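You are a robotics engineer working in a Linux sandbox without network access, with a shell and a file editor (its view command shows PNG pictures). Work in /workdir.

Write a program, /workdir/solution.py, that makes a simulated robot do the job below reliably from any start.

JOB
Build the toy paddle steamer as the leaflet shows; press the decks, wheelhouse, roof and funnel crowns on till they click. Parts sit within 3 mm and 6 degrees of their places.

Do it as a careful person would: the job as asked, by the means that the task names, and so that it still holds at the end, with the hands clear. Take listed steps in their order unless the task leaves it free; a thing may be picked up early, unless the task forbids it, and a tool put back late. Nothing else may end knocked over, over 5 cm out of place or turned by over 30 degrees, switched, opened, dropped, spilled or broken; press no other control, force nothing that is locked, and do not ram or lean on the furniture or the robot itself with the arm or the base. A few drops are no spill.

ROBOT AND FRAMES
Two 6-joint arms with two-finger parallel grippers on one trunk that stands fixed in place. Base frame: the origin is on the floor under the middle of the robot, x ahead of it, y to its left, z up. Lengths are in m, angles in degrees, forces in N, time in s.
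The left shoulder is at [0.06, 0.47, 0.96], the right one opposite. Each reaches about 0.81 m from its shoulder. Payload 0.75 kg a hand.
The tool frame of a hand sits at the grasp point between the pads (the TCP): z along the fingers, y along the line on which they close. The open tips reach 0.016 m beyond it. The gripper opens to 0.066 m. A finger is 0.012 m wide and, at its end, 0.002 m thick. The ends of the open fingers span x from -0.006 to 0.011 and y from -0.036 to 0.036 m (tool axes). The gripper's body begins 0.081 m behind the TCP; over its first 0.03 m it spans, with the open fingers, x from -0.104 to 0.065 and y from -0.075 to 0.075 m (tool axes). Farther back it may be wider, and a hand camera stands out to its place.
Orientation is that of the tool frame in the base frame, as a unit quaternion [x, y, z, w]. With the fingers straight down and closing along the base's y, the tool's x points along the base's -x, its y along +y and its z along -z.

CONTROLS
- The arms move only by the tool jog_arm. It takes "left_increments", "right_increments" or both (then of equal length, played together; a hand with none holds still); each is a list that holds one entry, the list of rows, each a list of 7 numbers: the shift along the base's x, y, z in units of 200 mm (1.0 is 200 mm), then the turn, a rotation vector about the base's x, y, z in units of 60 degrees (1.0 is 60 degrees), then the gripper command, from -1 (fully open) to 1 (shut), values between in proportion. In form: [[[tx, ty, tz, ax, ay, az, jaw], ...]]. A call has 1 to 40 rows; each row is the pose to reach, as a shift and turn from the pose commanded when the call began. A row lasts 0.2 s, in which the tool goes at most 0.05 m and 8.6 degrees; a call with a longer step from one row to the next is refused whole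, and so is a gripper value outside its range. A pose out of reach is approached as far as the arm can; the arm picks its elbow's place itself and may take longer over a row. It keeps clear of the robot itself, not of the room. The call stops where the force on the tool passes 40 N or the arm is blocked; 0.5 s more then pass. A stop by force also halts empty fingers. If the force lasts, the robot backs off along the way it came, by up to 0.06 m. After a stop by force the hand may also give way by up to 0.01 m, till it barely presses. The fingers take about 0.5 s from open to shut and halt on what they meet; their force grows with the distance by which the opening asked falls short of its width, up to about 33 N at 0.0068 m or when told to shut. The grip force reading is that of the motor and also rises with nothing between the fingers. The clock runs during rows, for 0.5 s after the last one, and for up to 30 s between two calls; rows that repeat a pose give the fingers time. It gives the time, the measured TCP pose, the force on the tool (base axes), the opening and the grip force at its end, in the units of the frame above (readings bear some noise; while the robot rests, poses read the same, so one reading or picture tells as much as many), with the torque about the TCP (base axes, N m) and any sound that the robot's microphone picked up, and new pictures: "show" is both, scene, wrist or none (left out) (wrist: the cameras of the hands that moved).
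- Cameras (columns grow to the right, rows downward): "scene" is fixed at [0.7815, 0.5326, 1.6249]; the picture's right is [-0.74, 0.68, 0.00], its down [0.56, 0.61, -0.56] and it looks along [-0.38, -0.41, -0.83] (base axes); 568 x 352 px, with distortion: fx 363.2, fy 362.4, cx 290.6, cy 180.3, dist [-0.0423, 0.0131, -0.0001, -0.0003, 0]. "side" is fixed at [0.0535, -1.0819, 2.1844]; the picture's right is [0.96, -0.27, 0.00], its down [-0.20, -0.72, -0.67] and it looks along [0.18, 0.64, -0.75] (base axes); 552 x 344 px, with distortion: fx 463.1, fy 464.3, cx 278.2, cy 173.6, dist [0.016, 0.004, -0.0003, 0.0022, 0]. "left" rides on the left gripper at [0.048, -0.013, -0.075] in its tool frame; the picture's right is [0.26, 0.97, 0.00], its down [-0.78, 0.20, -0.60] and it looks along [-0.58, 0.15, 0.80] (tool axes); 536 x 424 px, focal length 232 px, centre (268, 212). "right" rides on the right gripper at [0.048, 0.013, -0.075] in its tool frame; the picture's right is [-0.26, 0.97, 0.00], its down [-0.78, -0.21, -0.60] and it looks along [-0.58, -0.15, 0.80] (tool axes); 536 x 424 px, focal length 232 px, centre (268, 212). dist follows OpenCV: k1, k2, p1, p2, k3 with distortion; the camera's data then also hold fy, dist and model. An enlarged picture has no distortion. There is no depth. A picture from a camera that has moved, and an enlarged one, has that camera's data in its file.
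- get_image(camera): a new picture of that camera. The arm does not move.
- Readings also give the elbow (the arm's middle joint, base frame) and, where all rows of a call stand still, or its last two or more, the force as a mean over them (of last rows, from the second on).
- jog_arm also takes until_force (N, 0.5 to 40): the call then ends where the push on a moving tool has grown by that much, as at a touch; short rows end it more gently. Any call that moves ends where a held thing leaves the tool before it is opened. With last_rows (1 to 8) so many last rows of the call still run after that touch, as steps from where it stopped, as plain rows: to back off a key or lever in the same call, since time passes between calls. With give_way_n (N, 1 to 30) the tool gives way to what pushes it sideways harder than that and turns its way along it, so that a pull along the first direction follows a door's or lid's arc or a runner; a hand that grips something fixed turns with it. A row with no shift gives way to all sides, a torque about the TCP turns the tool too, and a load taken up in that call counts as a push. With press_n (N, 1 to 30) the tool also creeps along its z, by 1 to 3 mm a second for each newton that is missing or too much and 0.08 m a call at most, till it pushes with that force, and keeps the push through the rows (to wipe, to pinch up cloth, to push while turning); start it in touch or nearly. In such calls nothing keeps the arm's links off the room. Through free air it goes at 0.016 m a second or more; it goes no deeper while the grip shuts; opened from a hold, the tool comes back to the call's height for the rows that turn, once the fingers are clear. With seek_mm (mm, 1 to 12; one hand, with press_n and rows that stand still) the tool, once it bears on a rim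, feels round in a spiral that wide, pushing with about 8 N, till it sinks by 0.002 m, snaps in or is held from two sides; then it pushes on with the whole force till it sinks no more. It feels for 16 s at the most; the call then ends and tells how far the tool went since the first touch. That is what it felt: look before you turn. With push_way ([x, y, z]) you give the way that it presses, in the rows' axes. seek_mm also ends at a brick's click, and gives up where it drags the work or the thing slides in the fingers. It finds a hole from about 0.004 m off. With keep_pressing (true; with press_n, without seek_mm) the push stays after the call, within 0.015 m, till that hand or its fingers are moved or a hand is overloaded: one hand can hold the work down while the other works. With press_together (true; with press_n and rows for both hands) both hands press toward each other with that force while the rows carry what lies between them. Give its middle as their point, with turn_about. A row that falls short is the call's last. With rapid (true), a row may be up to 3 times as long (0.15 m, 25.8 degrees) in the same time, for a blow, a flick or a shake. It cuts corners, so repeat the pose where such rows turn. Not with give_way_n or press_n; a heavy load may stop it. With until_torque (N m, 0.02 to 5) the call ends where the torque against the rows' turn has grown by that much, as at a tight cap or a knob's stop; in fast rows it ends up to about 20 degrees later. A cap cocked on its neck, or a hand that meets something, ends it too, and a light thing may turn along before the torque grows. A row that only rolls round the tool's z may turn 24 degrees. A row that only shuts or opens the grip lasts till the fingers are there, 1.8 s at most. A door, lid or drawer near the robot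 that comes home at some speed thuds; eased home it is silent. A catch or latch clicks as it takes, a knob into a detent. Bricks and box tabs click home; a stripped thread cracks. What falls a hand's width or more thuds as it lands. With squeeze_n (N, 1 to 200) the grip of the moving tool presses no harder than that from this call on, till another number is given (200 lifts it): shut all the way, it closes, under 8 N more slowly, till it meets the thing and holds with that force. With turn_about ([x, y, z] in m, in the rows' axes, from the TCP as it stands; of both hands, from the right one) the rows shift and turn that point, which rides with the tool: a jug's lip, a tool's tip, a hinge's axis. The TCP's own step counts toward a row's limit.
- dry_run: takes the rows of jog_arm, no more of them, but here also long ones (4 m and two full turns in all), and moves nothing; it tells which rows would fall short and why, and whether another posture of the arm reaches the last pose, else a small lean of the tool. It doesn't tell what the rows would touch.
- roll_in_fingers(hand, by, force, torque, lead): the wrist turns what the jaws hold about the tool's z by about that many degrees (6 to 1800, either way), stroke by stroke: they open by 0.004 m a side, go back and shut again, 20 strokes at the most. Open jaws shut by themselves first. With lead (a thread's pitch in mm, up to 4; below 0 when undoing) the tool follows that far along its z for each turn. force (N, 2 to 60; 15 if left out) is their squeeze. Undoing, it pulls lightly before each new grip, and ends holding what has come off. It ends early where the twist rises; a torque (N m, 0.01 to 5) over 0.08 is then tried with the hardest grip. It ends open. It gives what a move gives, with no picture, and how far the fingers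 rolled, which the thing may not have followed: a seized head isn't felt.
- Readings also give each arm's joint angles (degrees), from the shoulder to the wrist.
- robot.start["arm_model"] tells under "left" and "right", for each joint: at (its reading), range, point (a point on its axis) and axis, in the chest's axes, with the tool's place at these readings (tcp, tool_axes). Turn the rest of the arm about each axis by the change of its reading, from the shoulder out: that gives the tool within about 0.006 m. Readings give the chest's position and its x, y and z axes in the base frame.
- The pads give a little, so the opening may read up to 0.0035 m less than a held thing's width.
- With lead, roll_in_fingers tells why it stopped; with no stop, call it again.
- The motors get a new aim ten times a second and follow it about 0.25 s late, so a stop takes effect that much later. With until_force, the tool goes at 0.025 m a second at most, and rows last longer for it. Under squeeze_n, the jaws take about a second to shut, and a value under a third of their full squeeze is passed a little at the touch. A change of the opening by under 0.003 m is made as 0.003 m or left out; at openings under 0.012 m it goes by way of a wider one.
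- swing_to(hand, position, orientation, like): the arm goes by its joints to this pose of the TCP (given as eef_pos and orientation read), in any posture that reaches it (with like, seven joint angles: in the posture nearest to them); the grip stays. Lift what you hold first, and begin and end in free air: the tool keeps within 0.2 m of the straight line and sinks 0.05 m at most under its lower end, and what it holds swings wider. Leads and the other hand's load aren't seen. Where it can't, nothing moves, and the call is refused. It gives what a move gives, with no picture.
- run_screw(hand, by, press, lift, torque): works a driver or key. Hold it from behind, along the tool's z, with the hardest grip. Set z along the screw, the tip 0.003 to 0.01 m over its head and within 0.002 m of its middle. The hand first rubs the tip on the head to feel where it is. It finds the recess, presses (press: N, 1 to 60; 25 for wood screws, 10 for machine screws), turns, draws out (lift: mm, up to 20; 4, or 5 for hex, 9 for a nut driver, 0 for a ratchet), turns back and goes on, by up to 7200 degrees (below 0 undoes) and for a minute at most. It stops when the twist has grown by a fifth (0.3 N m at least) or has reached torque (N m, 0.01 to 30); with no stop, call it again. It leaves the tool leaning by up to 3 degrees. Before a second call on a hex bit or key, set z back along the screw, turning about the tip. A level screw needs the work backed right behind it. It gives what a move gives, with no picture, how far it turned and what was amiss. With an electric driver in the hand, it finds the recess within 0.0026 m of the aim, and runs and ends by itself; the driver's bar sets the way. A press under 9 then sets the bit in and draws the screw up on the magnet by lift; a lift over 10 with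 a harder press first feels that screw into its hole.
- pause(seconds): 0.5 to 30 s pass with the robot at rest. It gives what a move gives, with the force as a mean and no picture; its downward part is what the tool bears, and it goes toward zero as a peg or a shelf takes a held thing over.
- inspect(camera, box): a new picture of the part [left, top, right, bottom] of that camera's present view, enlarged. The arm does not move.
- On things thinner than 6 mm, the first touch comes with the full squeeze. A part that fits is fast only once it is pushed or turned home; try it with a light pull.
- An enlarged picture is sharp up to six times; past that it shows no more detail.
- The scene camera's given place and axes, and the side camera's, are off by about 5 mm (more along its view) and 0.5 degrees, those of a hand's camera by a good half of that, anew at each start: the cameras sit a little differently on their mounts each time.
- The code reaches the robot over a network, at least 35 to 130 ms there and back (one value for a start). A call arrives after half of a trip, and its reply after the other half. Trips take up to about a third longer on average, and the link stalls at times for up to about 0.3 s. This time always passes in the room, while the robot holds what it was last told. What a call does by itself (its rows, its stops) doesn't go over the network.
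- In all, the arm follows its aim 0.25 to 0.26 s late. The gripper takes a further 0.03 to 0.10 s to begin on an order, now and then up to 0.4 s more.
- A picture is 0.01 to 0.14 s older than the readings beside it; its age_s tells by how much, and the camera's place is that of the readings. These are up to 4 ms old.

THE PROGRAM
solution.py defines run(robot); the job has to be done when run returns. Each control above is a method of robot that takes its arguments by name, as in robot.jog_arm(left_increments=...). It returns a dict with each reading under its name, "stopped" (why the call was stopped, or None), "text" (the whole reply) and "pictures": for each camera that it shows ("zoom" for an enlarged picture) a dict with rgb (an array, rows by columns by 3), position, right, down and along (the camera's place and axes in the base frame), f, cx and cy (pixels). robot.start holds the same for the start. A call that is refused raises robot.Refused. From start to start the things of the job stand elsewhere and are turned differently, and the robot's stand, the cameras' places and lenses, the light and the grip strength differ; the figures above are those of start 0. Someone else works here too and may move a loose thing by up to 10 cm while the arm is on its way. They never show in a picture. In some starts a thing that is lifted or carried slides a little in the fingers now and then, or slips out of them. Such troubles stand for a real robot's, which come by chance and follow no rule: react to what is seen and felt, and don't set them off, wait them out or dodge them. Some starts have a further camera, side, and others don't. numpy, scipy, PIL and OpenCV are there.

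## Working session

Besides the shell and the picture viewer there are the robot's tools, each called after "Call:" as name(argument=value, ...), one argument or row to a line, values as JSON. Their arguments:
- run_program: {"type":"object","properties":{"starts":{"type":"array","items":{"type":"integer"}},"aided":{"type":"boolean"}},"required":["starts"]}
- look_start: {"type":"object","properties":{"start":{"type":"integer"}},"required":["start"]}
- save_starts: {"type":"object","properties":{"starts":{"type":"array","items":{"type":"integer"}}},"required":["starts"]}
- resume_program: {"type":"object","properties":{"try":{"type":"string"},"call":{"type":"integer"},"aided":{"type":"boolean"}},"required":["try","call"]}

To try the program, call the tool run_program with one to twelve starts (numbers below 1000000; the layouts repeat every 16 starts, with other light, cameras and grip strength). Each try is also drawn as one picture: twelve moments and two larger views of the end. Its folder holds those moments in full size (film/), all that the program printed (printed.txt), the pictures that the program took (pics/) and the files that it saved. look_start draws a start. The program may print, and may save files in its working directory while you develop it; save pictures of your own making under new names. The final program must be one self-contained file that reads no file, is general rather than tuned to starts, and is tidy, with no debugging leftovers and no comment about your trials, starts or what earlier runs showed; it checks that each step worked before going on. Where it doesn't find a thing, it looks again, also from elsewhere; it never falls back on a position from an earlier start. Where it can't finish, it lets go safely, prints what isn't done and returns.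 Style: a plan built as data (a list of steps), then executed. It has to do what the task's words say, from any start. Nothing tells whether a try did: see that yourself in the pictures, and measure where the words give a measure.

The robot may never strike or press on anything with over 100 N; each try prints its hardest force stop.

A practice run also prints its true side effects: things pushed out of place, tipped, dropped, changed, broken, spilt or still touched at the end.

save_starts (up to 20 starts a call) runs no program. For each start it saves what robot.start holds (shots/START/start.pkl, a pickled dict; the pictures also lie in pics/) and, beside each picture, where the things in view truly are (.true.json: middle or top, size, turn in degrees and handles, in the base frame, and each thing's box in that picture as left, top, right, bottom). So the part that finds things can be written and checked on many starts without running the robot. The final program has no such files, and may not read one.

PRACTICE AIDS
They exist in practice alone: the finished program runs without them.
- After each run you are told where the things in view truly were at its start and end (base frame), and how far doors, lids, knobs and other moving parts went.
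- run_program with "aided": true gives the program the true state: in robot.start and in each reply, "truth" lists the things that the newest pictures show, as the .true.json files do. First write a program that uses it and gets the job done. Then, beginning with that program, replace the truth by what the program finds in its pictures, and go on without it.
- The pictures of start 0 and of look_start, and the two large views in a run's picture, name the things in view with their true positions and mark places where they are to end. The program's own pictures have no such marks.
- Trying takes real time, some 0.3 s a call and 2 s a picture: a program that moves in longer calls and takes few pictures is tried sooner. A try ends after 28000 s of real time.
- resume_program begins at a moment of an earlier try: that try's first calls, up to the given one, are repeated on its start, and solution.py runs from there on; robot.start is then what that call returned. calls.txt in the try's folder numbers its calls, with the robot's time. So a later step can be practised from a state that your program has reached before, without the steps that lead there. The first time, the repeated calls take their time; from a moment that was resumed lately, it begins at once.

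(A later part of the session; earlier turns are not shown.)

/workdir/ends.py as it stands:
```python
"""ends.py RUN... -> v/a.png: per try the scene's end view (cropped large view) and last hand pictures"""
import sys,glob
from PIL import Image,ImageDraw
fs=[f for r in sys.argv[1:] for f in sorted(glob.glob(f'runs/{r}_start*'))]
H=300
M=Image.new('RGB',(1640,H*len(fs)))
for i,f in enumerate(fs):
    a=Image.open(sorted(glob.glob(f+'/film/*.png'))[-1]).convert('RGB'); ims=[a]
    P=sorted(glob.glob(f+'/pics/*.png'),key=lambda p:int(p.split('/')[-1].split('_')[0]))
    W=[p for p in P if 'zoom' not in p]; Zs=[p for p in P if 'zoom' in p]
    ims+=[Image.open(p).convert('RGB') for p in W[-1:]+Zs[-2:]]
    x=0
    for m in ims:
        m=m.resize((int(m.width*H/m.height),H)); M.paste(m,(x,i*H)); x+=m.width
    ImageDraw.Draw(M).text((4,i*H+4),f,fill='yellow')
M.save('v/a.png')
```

View /workdir/v/a.png

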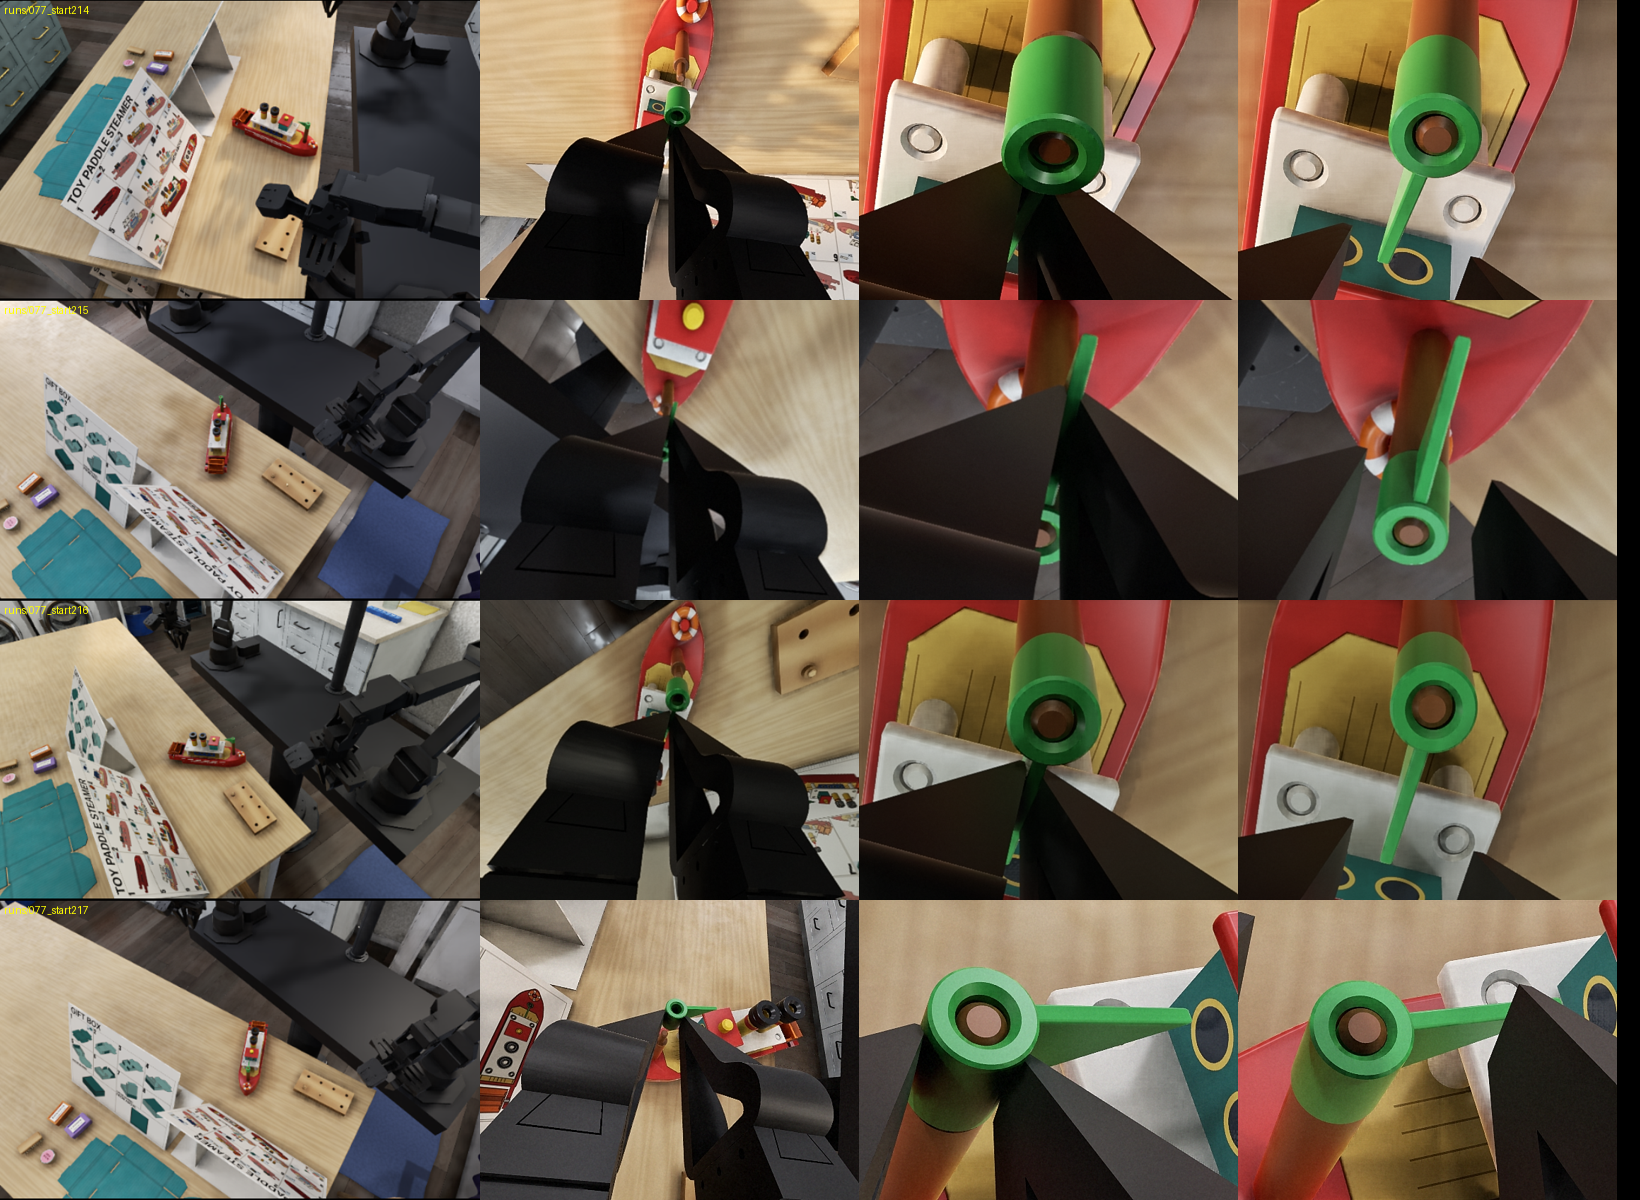

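Call:
run_program(
  starts=[218,219,220,221],
)

```text
start 218: the program ran to its end; ended at 1040 s after 866 calls; force stops 0; side effects: none; picture: runs/078_start218/film.png
truly, at the start (base frame, m): boat hull middle [0.587, -0.136, 0.77], turned -79.0 degrees; ballast bar middle [0.475, -0.046, 0.753], turned -166.0 degrees; clockwork motor middle [0.407, -0.111, 0.756], turned 47.0 degrees; paddle wheel middle [0.455, -0.178, 0.77], turned -93.0 degrees; deck pillar middle [0.427, 0.259, 0.766], turned 56.0 degrees; deck pillar middle [0.438, 0.014, 0.766], turned -2.0 degrees; deck pillar middle [0.531, 0.044, 0.766], turned -171.0 degrees; deck pillar middle [0.421, -0.036, 0.766], turned 102.0 degrees; boat funnel middle [0.533, -0.36, 0.768], turned -170.0 degrees; boat funnel middle [0.459, -0.345, 0.768], turned -142.0 degrees; boat saloon middle [0.541, 0.105, 0.759], turned -96.0 degrees; boat mast middle [0.483, 0.177, 0.797], turned -105.0 degrees; boat flag middle [0.444, 0.17, 0.773], turned -141.0 degrees; life ring middle [0.45, 0.051, 0.775], turned -105.0 degrees; main deck middle [0.638, 0.144, 0.755], turned -93.0 degrees; funnel crown middle [0.439, -0.43, 0.753], turned 11.0 degrees
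truly, at the end (base frame, m): boat hull middle [0.482, -0.17, 0.77], turned 147.0 degrees; ballast bar middle [0.456, -0.153, 0.757], turned 147.0 degrees; clockwork motor middle [0.529, -0.2, 0.76], turned -33.0 degrees; paddle wheel middle [0.586, -0.238, 0.774], turned -33.0 degrees; deck pillar middle [0.451, -0.127, 0.795], turned 84.0 degrees; deck pillar middle [0.55, -0.192, 0.795], turned -85.0 degrees; deck pillar middle [0.431, -0.159, 0.795], turned 113.0 degrees; deck pillar middle [0.529, -0.223, 0.795], turned 34.0 degrees; boat funnel middle [0.493, -0.177, 0.837], turned 176.0 degrees; boat funnel middle [0.521, -0.196, 0.837], turned 105.0 degrees; boat saloon middle [0.49, -0.176, 0.795], turned -33.0 degrees; boat mast middle [0.405, -0.12, 0.815], turned 170.0 degrees; boat flag middle [0.415, -0.127, 0.853], turned 147.0 degrees; life ring middle [0.383, -0.106, 0.786], turned -173.0 degrees; main deck middle [0.486, -0.173, 0.783], turned 147.0 degrees; funnel crown middle [0.493, -0.177, 0.859], turned 124.0 degrees
Setback with the flag: the flag is not where it was.
All 19 parts are fitted.
6 of 6 joints have clicked home.

start 219: the program ran to its end; ended at 1002 s after 893 calls; force stops 0; side effects: none; picture: runs/078_start219/film.png
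truly, at the start (base frame, m): boat hull middle [0.573, -0.141, 0.774], turned -91.0 degrees; ballast bar middle [0.358, 0.297, 0.757], turned 97.0 degrees; clockwork motor middle [0.572, 0.111, 0.76], turned -113.0 degrees; paddle wheel middle [0.452, -0.108, 0.773], turned -75.0 degrees; deck pillar middle [0.574, 0.362, 0.77], turned -39.0 degrees; deck pillar middle [0.361, 0.063, 0.77], turned -161.0 degrees; deck pillar middle [0.477, 0.115, 0.77], turned -115.0 degrees; boat funnel middle [0.386, -0.234, 0.772], turned -21.0 degrees; boat funnel middle [0.471, -0.193, 0.772], turned 172.0 degrees; boat saloon middle [0.527, 0.274, 0.763], turned -99.0 degrees; boat mast middle [0.459, 0.306, 0.801], turned -93.0 degrees; boat flag middle [0.413, 0.393, 0.759], turned 163.0 degrees; life ring middle [0.452, 0.177, 0.779], turned -93.0 degrees; main deck middle [0.606, 0.254, 0.758], turned -89.0 degrees; funnel crown middle [0.361, -0.18, 0.756], turned 124.0 degrees; funnel crown middle [0.429, -0.354, 0.756], turned -154.0 degrees
truly, at the end (base frame, m): boat hull middle [0.377, 0.018, 0.774], turned 110.0 degrees; ballast bar middle [0.366, 0.048, 0.761], turned 110.0 degrees; clockwork motor middle [0.396, -0.035, 0.764], turned -70.0 degrees; paddle wheel middle [0.421, -0.098, 0.777], turned -70.0 degrees; deck pillar middle [0.419, -0.04, 0.799], turned -51.0 degrees; deck pillar middle [0.378, 0.071, 0.799], turned 131.0 degrees; deck pillar middle [0.342, 0.057, 0.799], turned -136.0 degrees; boat funnel middle [0.393, -0.026, 0.841], turned -128.0 degrees; boat funnel middle [0.381, 0.006, 0.841], turned 172.0 degrees; boat saloon middle [0.38, 0.009, 0.799], turned -70.0 degrees; boat mast middle [0.345, 0.104, 0.819], turned 21.0 degrees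; boat flag middle [0.35, 0.092, 0.857], turned 111.0 degrees; life ring middle [0.336, 0.129, 0.79], turned -119.0 degrees; main deck middle [0.379, 0.013, 0.786], turned 110.0 degrees; funnel crown middle [0.393, -0.026, 0.863], turned 20.0 degrees; funnel crown middle [0.381, 0.006, 0.863], turned 26.0 degrees
Setback with the ballast: the ballast is not in its seat.
All 19 parts are fitted.
6 of 6 joints have clicked home.

start 220: the program ran to its end; ended at 970 s after 827 calls; force stops 0; side effects: none; picture: runs/078_start220/film.png
truly, at the start (base frame, m): boat hull middle [0.53, 0.02, 0.755], turned -88.0 degrees; ballast bar middle [0.361, 0.063, 0.738], turned -9.0 degrees; clockwork motor middle [0.612, -0.029, 0.741], turned 118.0 degrees; paddle wheel middle [0.425, -0.055, 0.755], turned -101.0 degrees; deck pillar middle [0.395, 0.188, 0.751], turned 163.0 degrees; deck pillar middle [0.468, 0.429, 0.751], turned 79.0 degrees; deck pillar middle [0.332, 0.272, 0.751], turned 97.0 degrees; deck pillar middle [0.3, 0.115, 0.751], turned 150.0 degrees; boat funnel middle [0.405, -0.264, 0.753], turned -115.0 degrees; boat funnel middle [0.603, -0.393, 0.753], turned -75.0 degrees; boat saloon middle [0.482, 0.357, 0.744], turned -92.0 degrees; boat mast middle [0.413, 0.358, 0.782], turned -87.0 degrees; boat flag middle [0.499, 0.22, 0.74], turned -147.0 degrees; life ring middle [0.42, 0.228, 0.76], turned -87.0 degrees; main deck middle [0.563, 0.295, 0.739], turned -90.0 degrees; funnel crown middle [0.603, -0.151, 0.737], turned 105.0 degrees
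truly, at the end (base frame, m): boat hull middle [0.392, -0.009, 0.755], turned 130.0 degrees; ballast bar middle [0.371, 0.016, 0.742], turned -50.0 degrees; clockwork motor middle [0.428, -0.052, 0.745], turned 130.0 degrees; paddle wheel middle [0.471, -0.104, 0.758], turned 130.0 degrees; deck pillar middle [0.375, 0.041, 0.78], turned -118.0 degrees; deck pillar middle [0.451, -0.05, 0.78], turned 119.0 degrees; deck pillar middle [0.346, 0.016, 0.78], turned -170.0 degrees; deck pillar middle [0.422, -0.074, 0.78], turned 156.0 degrees; boat funnel middle [0.422, -0.045, 0.822], turned 36.0 degrees; boat funnel middle [0.401, -0.019, 0.822], turned 70.0 degrees; boat saloon middle [0.398, -0.017, 0.78], turned -50.0 degrees; boat mast middle [0.333, 0.061, 0.8], turned -12.0 degrees; boat flag middle [0.341, 0.052, 0.838], turned 131.0 degrees; life ring middle [0.316, 0.082, 0.771], turned 114.0 degrees; main deck middle [0.395, -0.013, 0.768], turned 130.0 degrees; funnel crown middle [0.401, -0.019, 0.844], turned -138.0 degrees
All 19 parts are fitted.
6 of 6 joints have clicked home.

start 221: the program ran to its end; ended at 956 s after 812 calls; force stops 0; side effects: none; picture: runs/078_start221/film.png
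truly, at the start (base frame, m): boat hull middle [0.501, -0.041, 0.771], turned -95.0 degrees; ballast bar middle [0.349, 0.065, 0.754], turned 177.0 degrees; clockwork motor middle [0.38, -0.008, 0.757], turned -86.0 degrees; paddle wheel middle [0.321, -0.075, 0.77], turned -96.0 degrees; deck pillar middle [0.326, 0.33, 0.767], turned 174.0 degrees; deck pillar middle [0.335, 0.255, 0.767], turned -107.0 degrees; deck pillar middle [0.459, 0.17, 0.767], turned 22.0 degrees; deck pillar middle [0.396, 0.385, 0.767], turned 109.0 degrees; boat funnel middle [0.324, -0.246, 0.769], turned 170.0 degrees; boat funnel middle [0.326, -0.021, 0.769], turned 121.0 degrees; boat saloon middle [0.488, 0.255, 0.759], turned -90.0 degrees; boat mast middle [0.421, 0.298, 0.798], turned -96.0 degrees; boat flag middle [0.3, 0.199, 0.756], turned -106.0 degrees; life ring middle [0.408, 0.168, 0.776], turned -96.0 degrees; main deck middle [0.56, 0.244, 0.755], turned -93.0 degrees; funnel crown middle [0.3, -0.34, 0.753], turned -56.0 degrees
truly, at the end (base frame, m): boat hull middle [0.396, 0.036, 0.771], turned 12.0 degrees; ballast bar middle [0.428, 0.042, 0.758], turned 12.0 degrees; clockwork motor middle [0.341, 0.024, 0.761], turned -169.0 degrees; paddle wheel middle [0.275, 0.011, 0.774], turned -169.0 degrees; deck pillar middle [0.448, 0.027, 0.796], turned -78.0 degrees; deck pillar middle [0.44, 0.064, 0.796], turned 69.0 degrees; deck pillar middle [0.333, 0.003, 0.796], turned 73.0 degrees; deck pillar middle [0.325, 0.04, 0.796], turned -21.0 degrees; boat funnel middle [0.35, 0.026, 0.838], turned 74.0 degrees; boat funnel middle [0.383, 0.033, 0.838], turned 128.0 degrees; boat mast middle [0.487, 0.054, 0.816], turned -22.0 degrees; boat flag middle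 [0.474, 0.051, 0.854], turned 12.0 degrees; life ring middle [0.512, 0.059, 0.787], turned 76.0 degrees; main deck middle [0.391, 0.035, 0.783], turned 12.0 degrees; funnel crown middle [0.383, 0.033, 0.86], turned -158.0 degrees; funnel crown middle [0.35, 0.026, 0.86], turned 126.0 degrees
All 19 parts are fitted.
6 of 6 joints have clicked home.
```

```bash
cd /workdir; python ends.py 078
```

```text
(no output)
```

View /workdir/v/a.png

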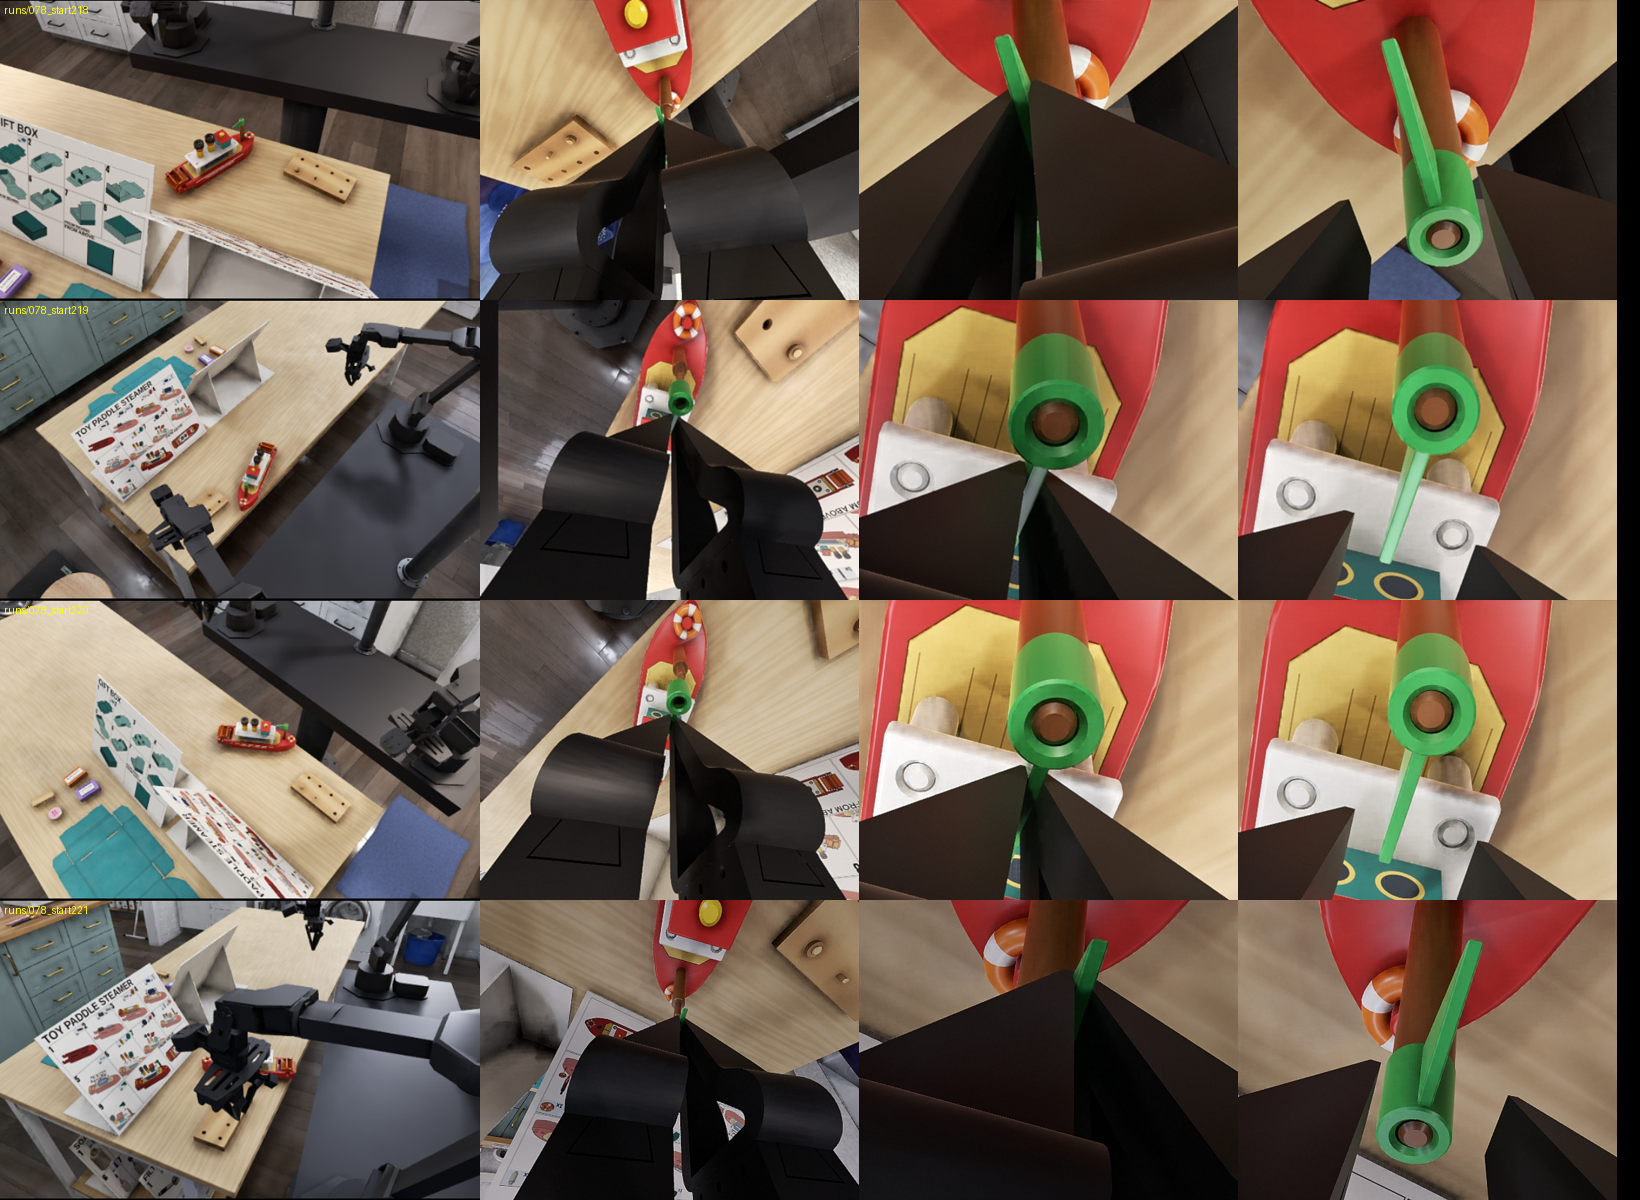

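Call:
run_program(
  starts=[222,223,224,225],
)

```text
start 222: the program ran to its end; ended at 1236 s after 1150 calls; force stops 0; side effects: none; picture: runs/079_start222/film.png
truly, at the start (base frame, m): boat hull middle [0.557, -0.167, 0.756], turned 76.0 degrees; ballast bar middle [0.431, -0.21, 0.739], turned 13.0 degrees; clockwork motor middle [0.52, 0.051, 0.742], turned -132.0 degrees; paddle wheel middle [0.392, -0.06, 0.756], turned -99.0 degrees; deck pillar middle [0.354, 0.348, 0.752], turned -90.0 degrees; deck pillar middle [0.435, 0.325, 0.752], turned -137.0 degrees; deck pillar middle [0.474, 0.35, 0.752], turned 89.0 degrees; deck pillar middle [0.376, 0.115, 0.752], turned 4.0 degrees; boat funnel middle [0.491, -0.393, 0.754], turned 72.0 degrees; boat funnel middle [0.338, -0.248, 0.754], turned -46.0 degrees; boat saloon middle [0.379, 0.045, 0.745], turned -146.0 degrees; boat mast middle [0.427, 0.296, 0.783], turned -95.0 degrees; boat flag middle [0.581, 0.286, 0.758], turned -36.0 degrees; life ring middle [0.415, 0.166, 0.761], turned -95.0 degrees; main deck middle [0.583, 0.259, 0.741], turned -94.0 degrees; funnel crown middle [0.353, -0.129, 0.739], turned 123.0 degrees
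truly, at the end (base frame, m): boat hull middle [0.391, 0.021, 0.756], turned -136.0 degrees; ballast bar middle [0.368, -0.001, 0.743], turned 44.0 degrees; clockwork motor middle [0.432, 0.06, 0.747], turned 44.0 degrees; paddle wheel middle [0.482, 0.106, 0.76], turned -136.0 degrees; deck pillar middle [0.369, -0.026, 0.782], turned -44.0 degrees; deck pillar middle [0.343, 0.001, 0.782], turned -13.0 degrees; deck pillar middle [0.454, 0.055, 0.782], turned 2.0 degrees; boat funnel middle [0.401, 0.03, 0.824], turned -161.0 degrees; boat funnel middle [0.426, 0.053, 0.824], turned 58.0 degrees; boat saloon middle [0.399, 0.028, 0.781], turned -136.0 degrees; boat mast middle [0.325, -0.043, 0.801], turned 99.0 degrees; boat flag middle [0.334, -0.034, 0.839], turned -137.0 degrees; life ring middle [0.306, -0.06, 0.772], turned 79.0 degrees; main deck middle [0.395, 0.024, 0.769], turned -136.0 degrees; funnel crown middle [0.401, 0.03, 0.845], turned -142.0 degrees; funnel crown middle [0.426, 0.053, 0.845], turned -176.0 degrees
Setback with the main deck: the main deck does not go in.
Setback with the main deck: stopped in row 5 (left hand): the held thing left the tool; the commanded pose is now the measured one.
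All 19 parts are fitted.
6 of 6 joints have clicked home.

start 223: the program ran to its end; ended at 920 s after 837 calls; force stops 0; side effects: none; picture: runs/079_start223/film.png
truly, at the start (base frame, m): boat hull middle [0.509, -0.033, 0.772], turned -88.0 degrees; ballast bar middle [0.39, 0.019, 0.755], turned -171.0 degrees; clockwork motor middle [0.33, 0.081, 0.758], turned 86.0 degrees; paddle wheel middle [0.378, -0.057, 0.771], turned -78.0 degrees; deck pillar middle [0.311, 0.212, 0.768], turned 122.0 degrees; deck pillar middle [0.295, 0.159, 0.768], turned 32.0 degrees; deck pillar middle [0.417, 0.117, 0.768], turned -79.0 degrees; deck pillar middle [0.446, -0.011, 0.768], turned -42.0 degrees; boat funnel middle [0.589, -0.117, 0.77], turned -22.0 degrees; boat funnel middle [0.446, -0.267, 0.77], turned -176.0 degrees; boat saloon middle [0.473, 0.314, 0.76], turned -103.0 degrees; boat mast middle [0.401, 0.3, 0.799], turned -88.0 degrees; boat flag middle [0.481, 0.204, 0.757], turned 174.0 degrees; life ring middle [0.407, 0.17, 0.777], turned -88.0 degrees; main deck middle [0.551, 0.235, 0.756], turned 92.0 degrees; funnel crown middle [0.424, -0.312, 0.754], turned -60.0 degrees
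truly, at the end (base frame, m): boat hull middle [0.386, -0.057, 0.772], turned 140.0 degrees; ballast bar middle [0.362, -0.036, 0.759], turned -40.0 degrees; clockwork motor middle [0.429, -0.093, 0.762], turned -40.0 degrees; paddle wheel middle [0.481, -0.138, 0.775], turned -40.0 degrees; deck pillar middle [0.337, -0.04, 0.797], turned -114.0 degrees; deck pillar middle [0.451, -0.087, 0.797], turned -71.0 degrees; deck pillar middle [0.361, -0.011, 0.797], turned -90.0 degrees; deck pillar middle [0.427, -0.116, 0.797], turned 21.0 degrees; boat funnel middle [0.396, -0.066, 0.839], turned -29.0 degrees; boat funnel middle [0.422, -0.087, 0.839], turned 100.0 degrees; boat saloon middle [0.394, -0.063, 0.797], turned -41.0 degrees; boat mast middle [0.316, 0.003, 0.817], turned -1.0 degrees; boat flag middle [0.326, -0.006, 0.855], turned 140.0 degrees; life ring middle [0.296, 0.02, 0.788], turned -88.0 degrees; main deck middle [0.39, -0.06, 0.784], turned 140.0 degrees; funnel crown middle [0.396, -0.066, 0.861], turned -95.0 degrees
Setback with the aft crown: stopped in row 6 (right hand): the held thing left the tool; the commanded pose is now the measured one.
All 19 parts are fitted.
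6 of 6 joints have clicked home.

start 224: the program ran to its end; ended at 984 s after 890 calls; force stops 0; side effects: none; picture: runs/079_start224/film.png
truly, at the start (base frame, m): boat hull middle [0.538, 0.081, 0.758], turned -77.0 degrees; ballast bar middle [0.361, 0.073, 0.741], turned -16.0 degrees; clockwork motor middle [0.51, -0.158, 0.744], turned -48.0 degrees; paddle wheel middle [0.44, -0.033, 0.758], turned -90.0 degrees; deck pillar middle [0.345, 0.429, 0.754], turned 120.0 degrees; deck pillar middle [0.462, 0.254, 0.754], turned 57.0 degrees; deck pillar middle [0.443, 0.111, 0.754], turned -154.0 degrees; deck pillar middle [0.598, 0.236, 0.754], turned 9.0 degrees; boat funnel middle [0.627, -0.248, 0.756], turned 98.0 degrees; boat funnel middle [0.681, -0.279, 0.756], turned 62.0 degrees; boat saloon middle [0.414, 0.438, 0.747], turned 103.0 degrees; boat mast middle [0.362, 0.385, 0.785], turned -76.0 degrees; boat flag middle [0.265, 0.329, 0.743], turned 170.0 degrees; life ring middle [0.393, 0.259, 0.763], turned -76.0 degrees; main deck middle [0.498, 0.397, 0.743], turned -77.0 degrees; funnel crown middle [0.574, -0.352, 0.741], turned -2.0 degrees
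truly, at the end (base frame, m): boat hull middle [0.427, 0.037, 0.758], turned 89.0 degrees; ballast bar middle [0.427, 0.069, 0.745], turned -91.0 degrees; clockwork motor middle [0.426, -0.019, 0.748], turned 89.0 degrees; paddle wheel middle [0.426, -0.087, 0.762], turned -91.0 degrees; deck pillar middle [0.409, 0.086, 0.783], turned 168.0 degrees; deck pillar middle [0.444, -0.033, 0.783], turned -69.0 degrees; deck pillar middle [0.406, -0.032, 0.783], turned 141.0 degrees; deck pillar middle [0.446, 0.085, 0.783], turned -34.0 degrees; boat funnel middle [0.425, -0.01, 0.825], turned 140.0 degrees; boat funnel middle [0.426, 0.024, 0.825], turned 128.0 degrees; boat saloon middle [0.427, 0.027, 0.783], turned 89.0 degrees; boat mast middle [0.428, 0.129, 0.803], turned 39.0 degrees; boat flag middle [0.428, 0.116, 0.841], turned 90.0 degrees; life ring middle [0.428, 0.155, 0.774], turned 140.0 degrees; main deck middle [0.426, 0.032, 0.771], turned 89.0 degrees; funnel crown middle [0.425, -0.01, 0.847], turned 33.0 degrees
Setback with the hull: the roof is not where it was.
All 19 parts are fitted.
6 of 6 joints have clicked home.

start 225: the program ran to its end; ended at 980 s after 843 calls; force stops 0; side effects: none; picture: runs/079_start225/film.png
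truly, at the start (base frame, m): boat hull middle [0.476, -0.125, 0.757], turned -100.0 degrees; ballast bar middle [0.374, -0.05, 0.74], turned -48.0 degrees; clockwork motor middle [0.318, 0.03, 0.743], turned 87.0 degrees; paddle wheel middle [0.369, -0.126, 0.757], turned -79.0 degrees; deck pillar middle [0.351, -0.051, 0.753], turned -43.0 degrees; deck pillar middle [0.356, 0.303, 0.753], turned -118.0 degrees; deck pillar middle [0.536, 0.265, 0.753], turned -122.0 degrees; deck pillar middle [0.371, 0.054, 0.753], turned -163.0 degrees; boat funnel middle [0.552, -0.094, 0.755], turned -173.0 degrees; boat funnel middle [0.324, -0.476, 0.755], turned 19.0 degrees; boat saloon middle [0.505, 0.191, 0.746], turned -104.0 degrees; boat mast middle [0.442, 0.245, 0.784], turned -100.0 degrees; boat flag middle [0.611, 0.2, 0.75], turned 121.0 degrees; life ring middle [0.421, 0.116, 0.762], turned -100.0 degrees; main deck middle [0.567, 0.148, 0.742], turned -100.0 degrees; funnel crown middle [0.221, -0.465, 0.74], turned -136.0 degrees
truly, at the end (base frame, m): boat hull middle [0.414, -0.065, 0.757], turned -101.0 degrees; ballast bar middle [0.408, -0.097, 0.744], turned 79.0 degrees; clockwork motor middle [0.425, -0.01, 0.748], turned 78.0 degrees; paddle wheel middle [0.439, 0.057, 0.761], turned -101.0 degrees; deck pillar middle [0.446, -0.001, 0.783], turned -71.0 degrees; deck pillar middle [0.409, 0.007, 0.783], turned -24.0 degrees; deck pillar middle [0.386, -0.109, 0.783], turned -125.0 degrees; deck pillar middle [0.424, -0.116, 0.783], turned -164.0 degrees; boat funnel middle [0.417, -0.052, 0.825], turned -136.0 degrees; boat funnel middle [0.423, -0.019, 0.825], turned -51.0 degrees; boat saloon middle [0.416, -0.055, 0.782], turned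 79.0 degrees; boat mast middle [0.396, -0.155, 0.802], turned 148.0 degrees; boat flag middle [0.399, -0.142, 0.84], turned -101.0 degrees; life ring middle [0.391, -0.18, 0.773], turned 74.0 degrees; main deck middle [0.415, -0.06, 0.77], turned -101.0 degrees; funnel crown middle [0.417, -0.052, 0.846], turned 145.0 degrees
All 19 parts are fitted.
6 of 6 joints have clicked home.
```

```bash
cd /workdir; python ends.py 079; cmp solution.py old/solution_077.py && cmp solution.py runs/079_start225/solution.py && echo same; grep -nE "open\(|imwrite|pickle|truth|import os|import sys|print\(" solution.py
```

```text
same
1020:            print('Something was heard to fall.')
2521:                print(f'Setback with the {step.name}: {trouble}.')
2573:        print(f'Not done: {undone}.' if undone else f'All {len(PLAN)} parts are fitted.')
2574:        print(f'{sum(arm.clicks for arm in self.arms)} of {sum(step.click for step in PLAN)} joints have clicked home.')
2585:        print(f'Stopped: {reason.args[0]}.')
```

View /workdir/v/a.png

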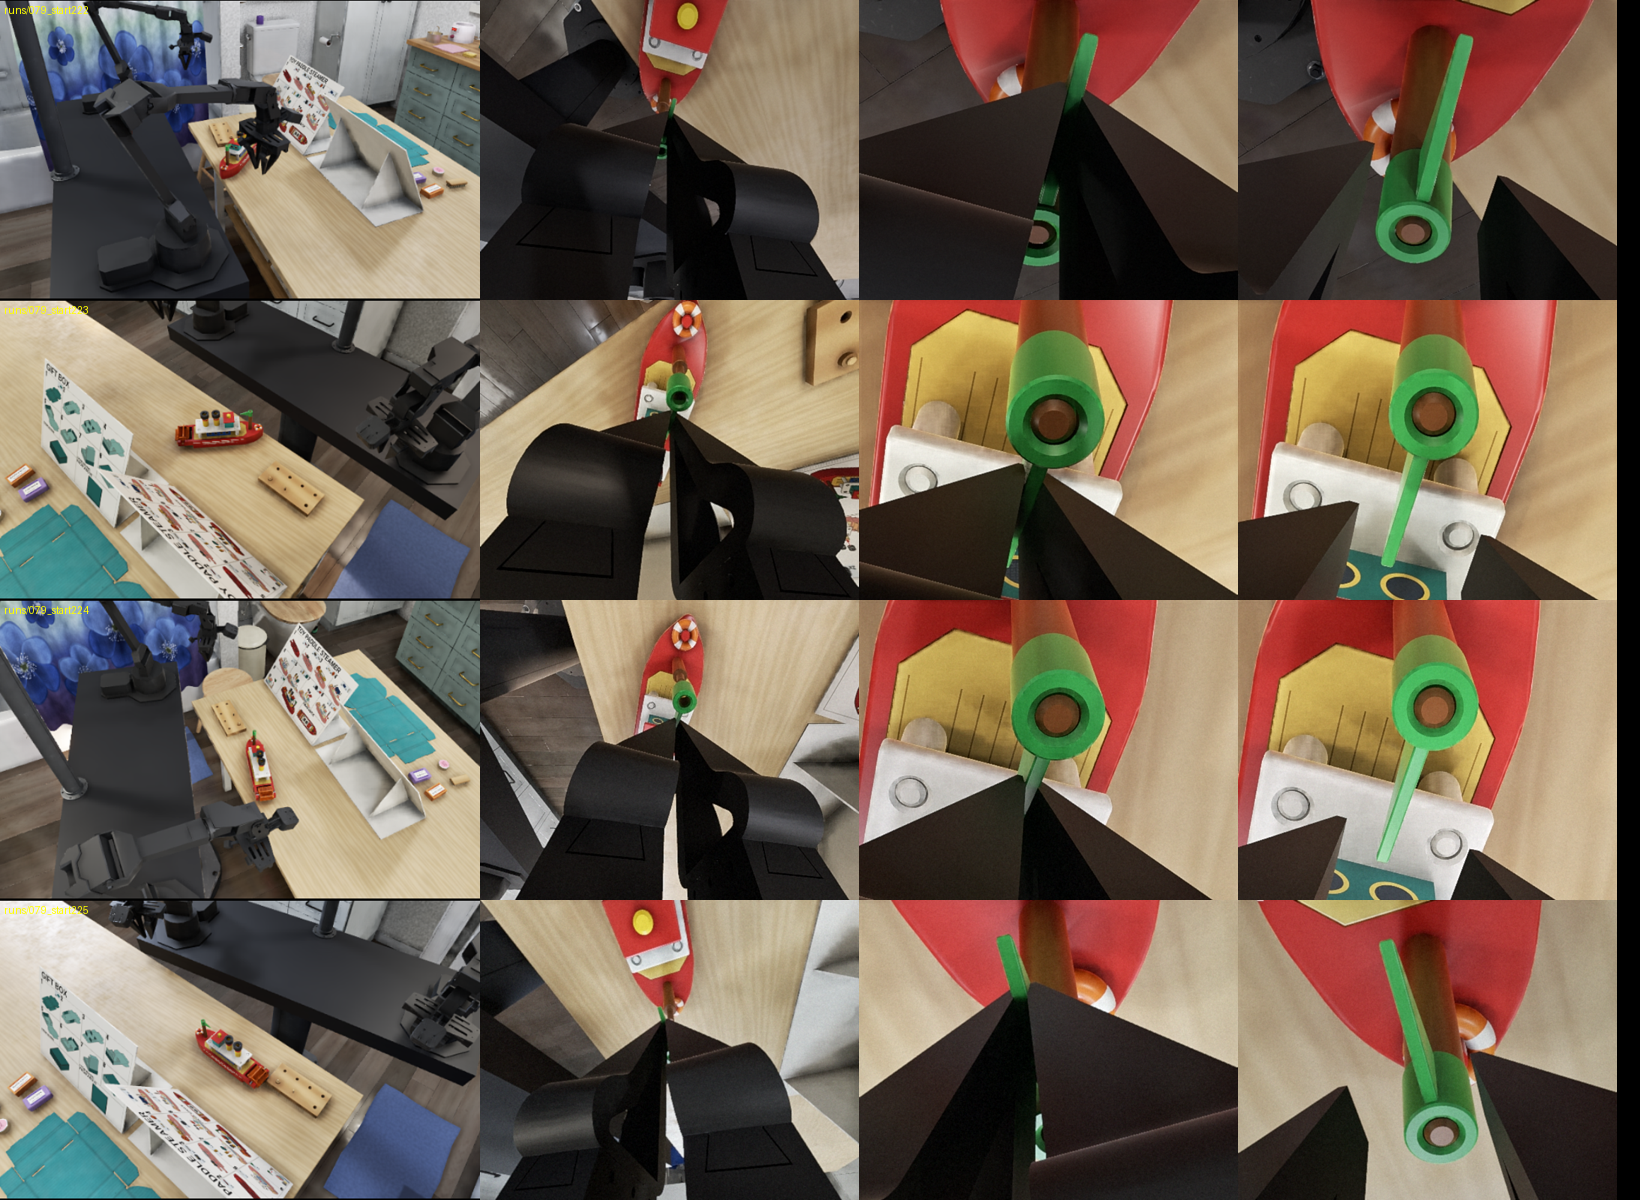

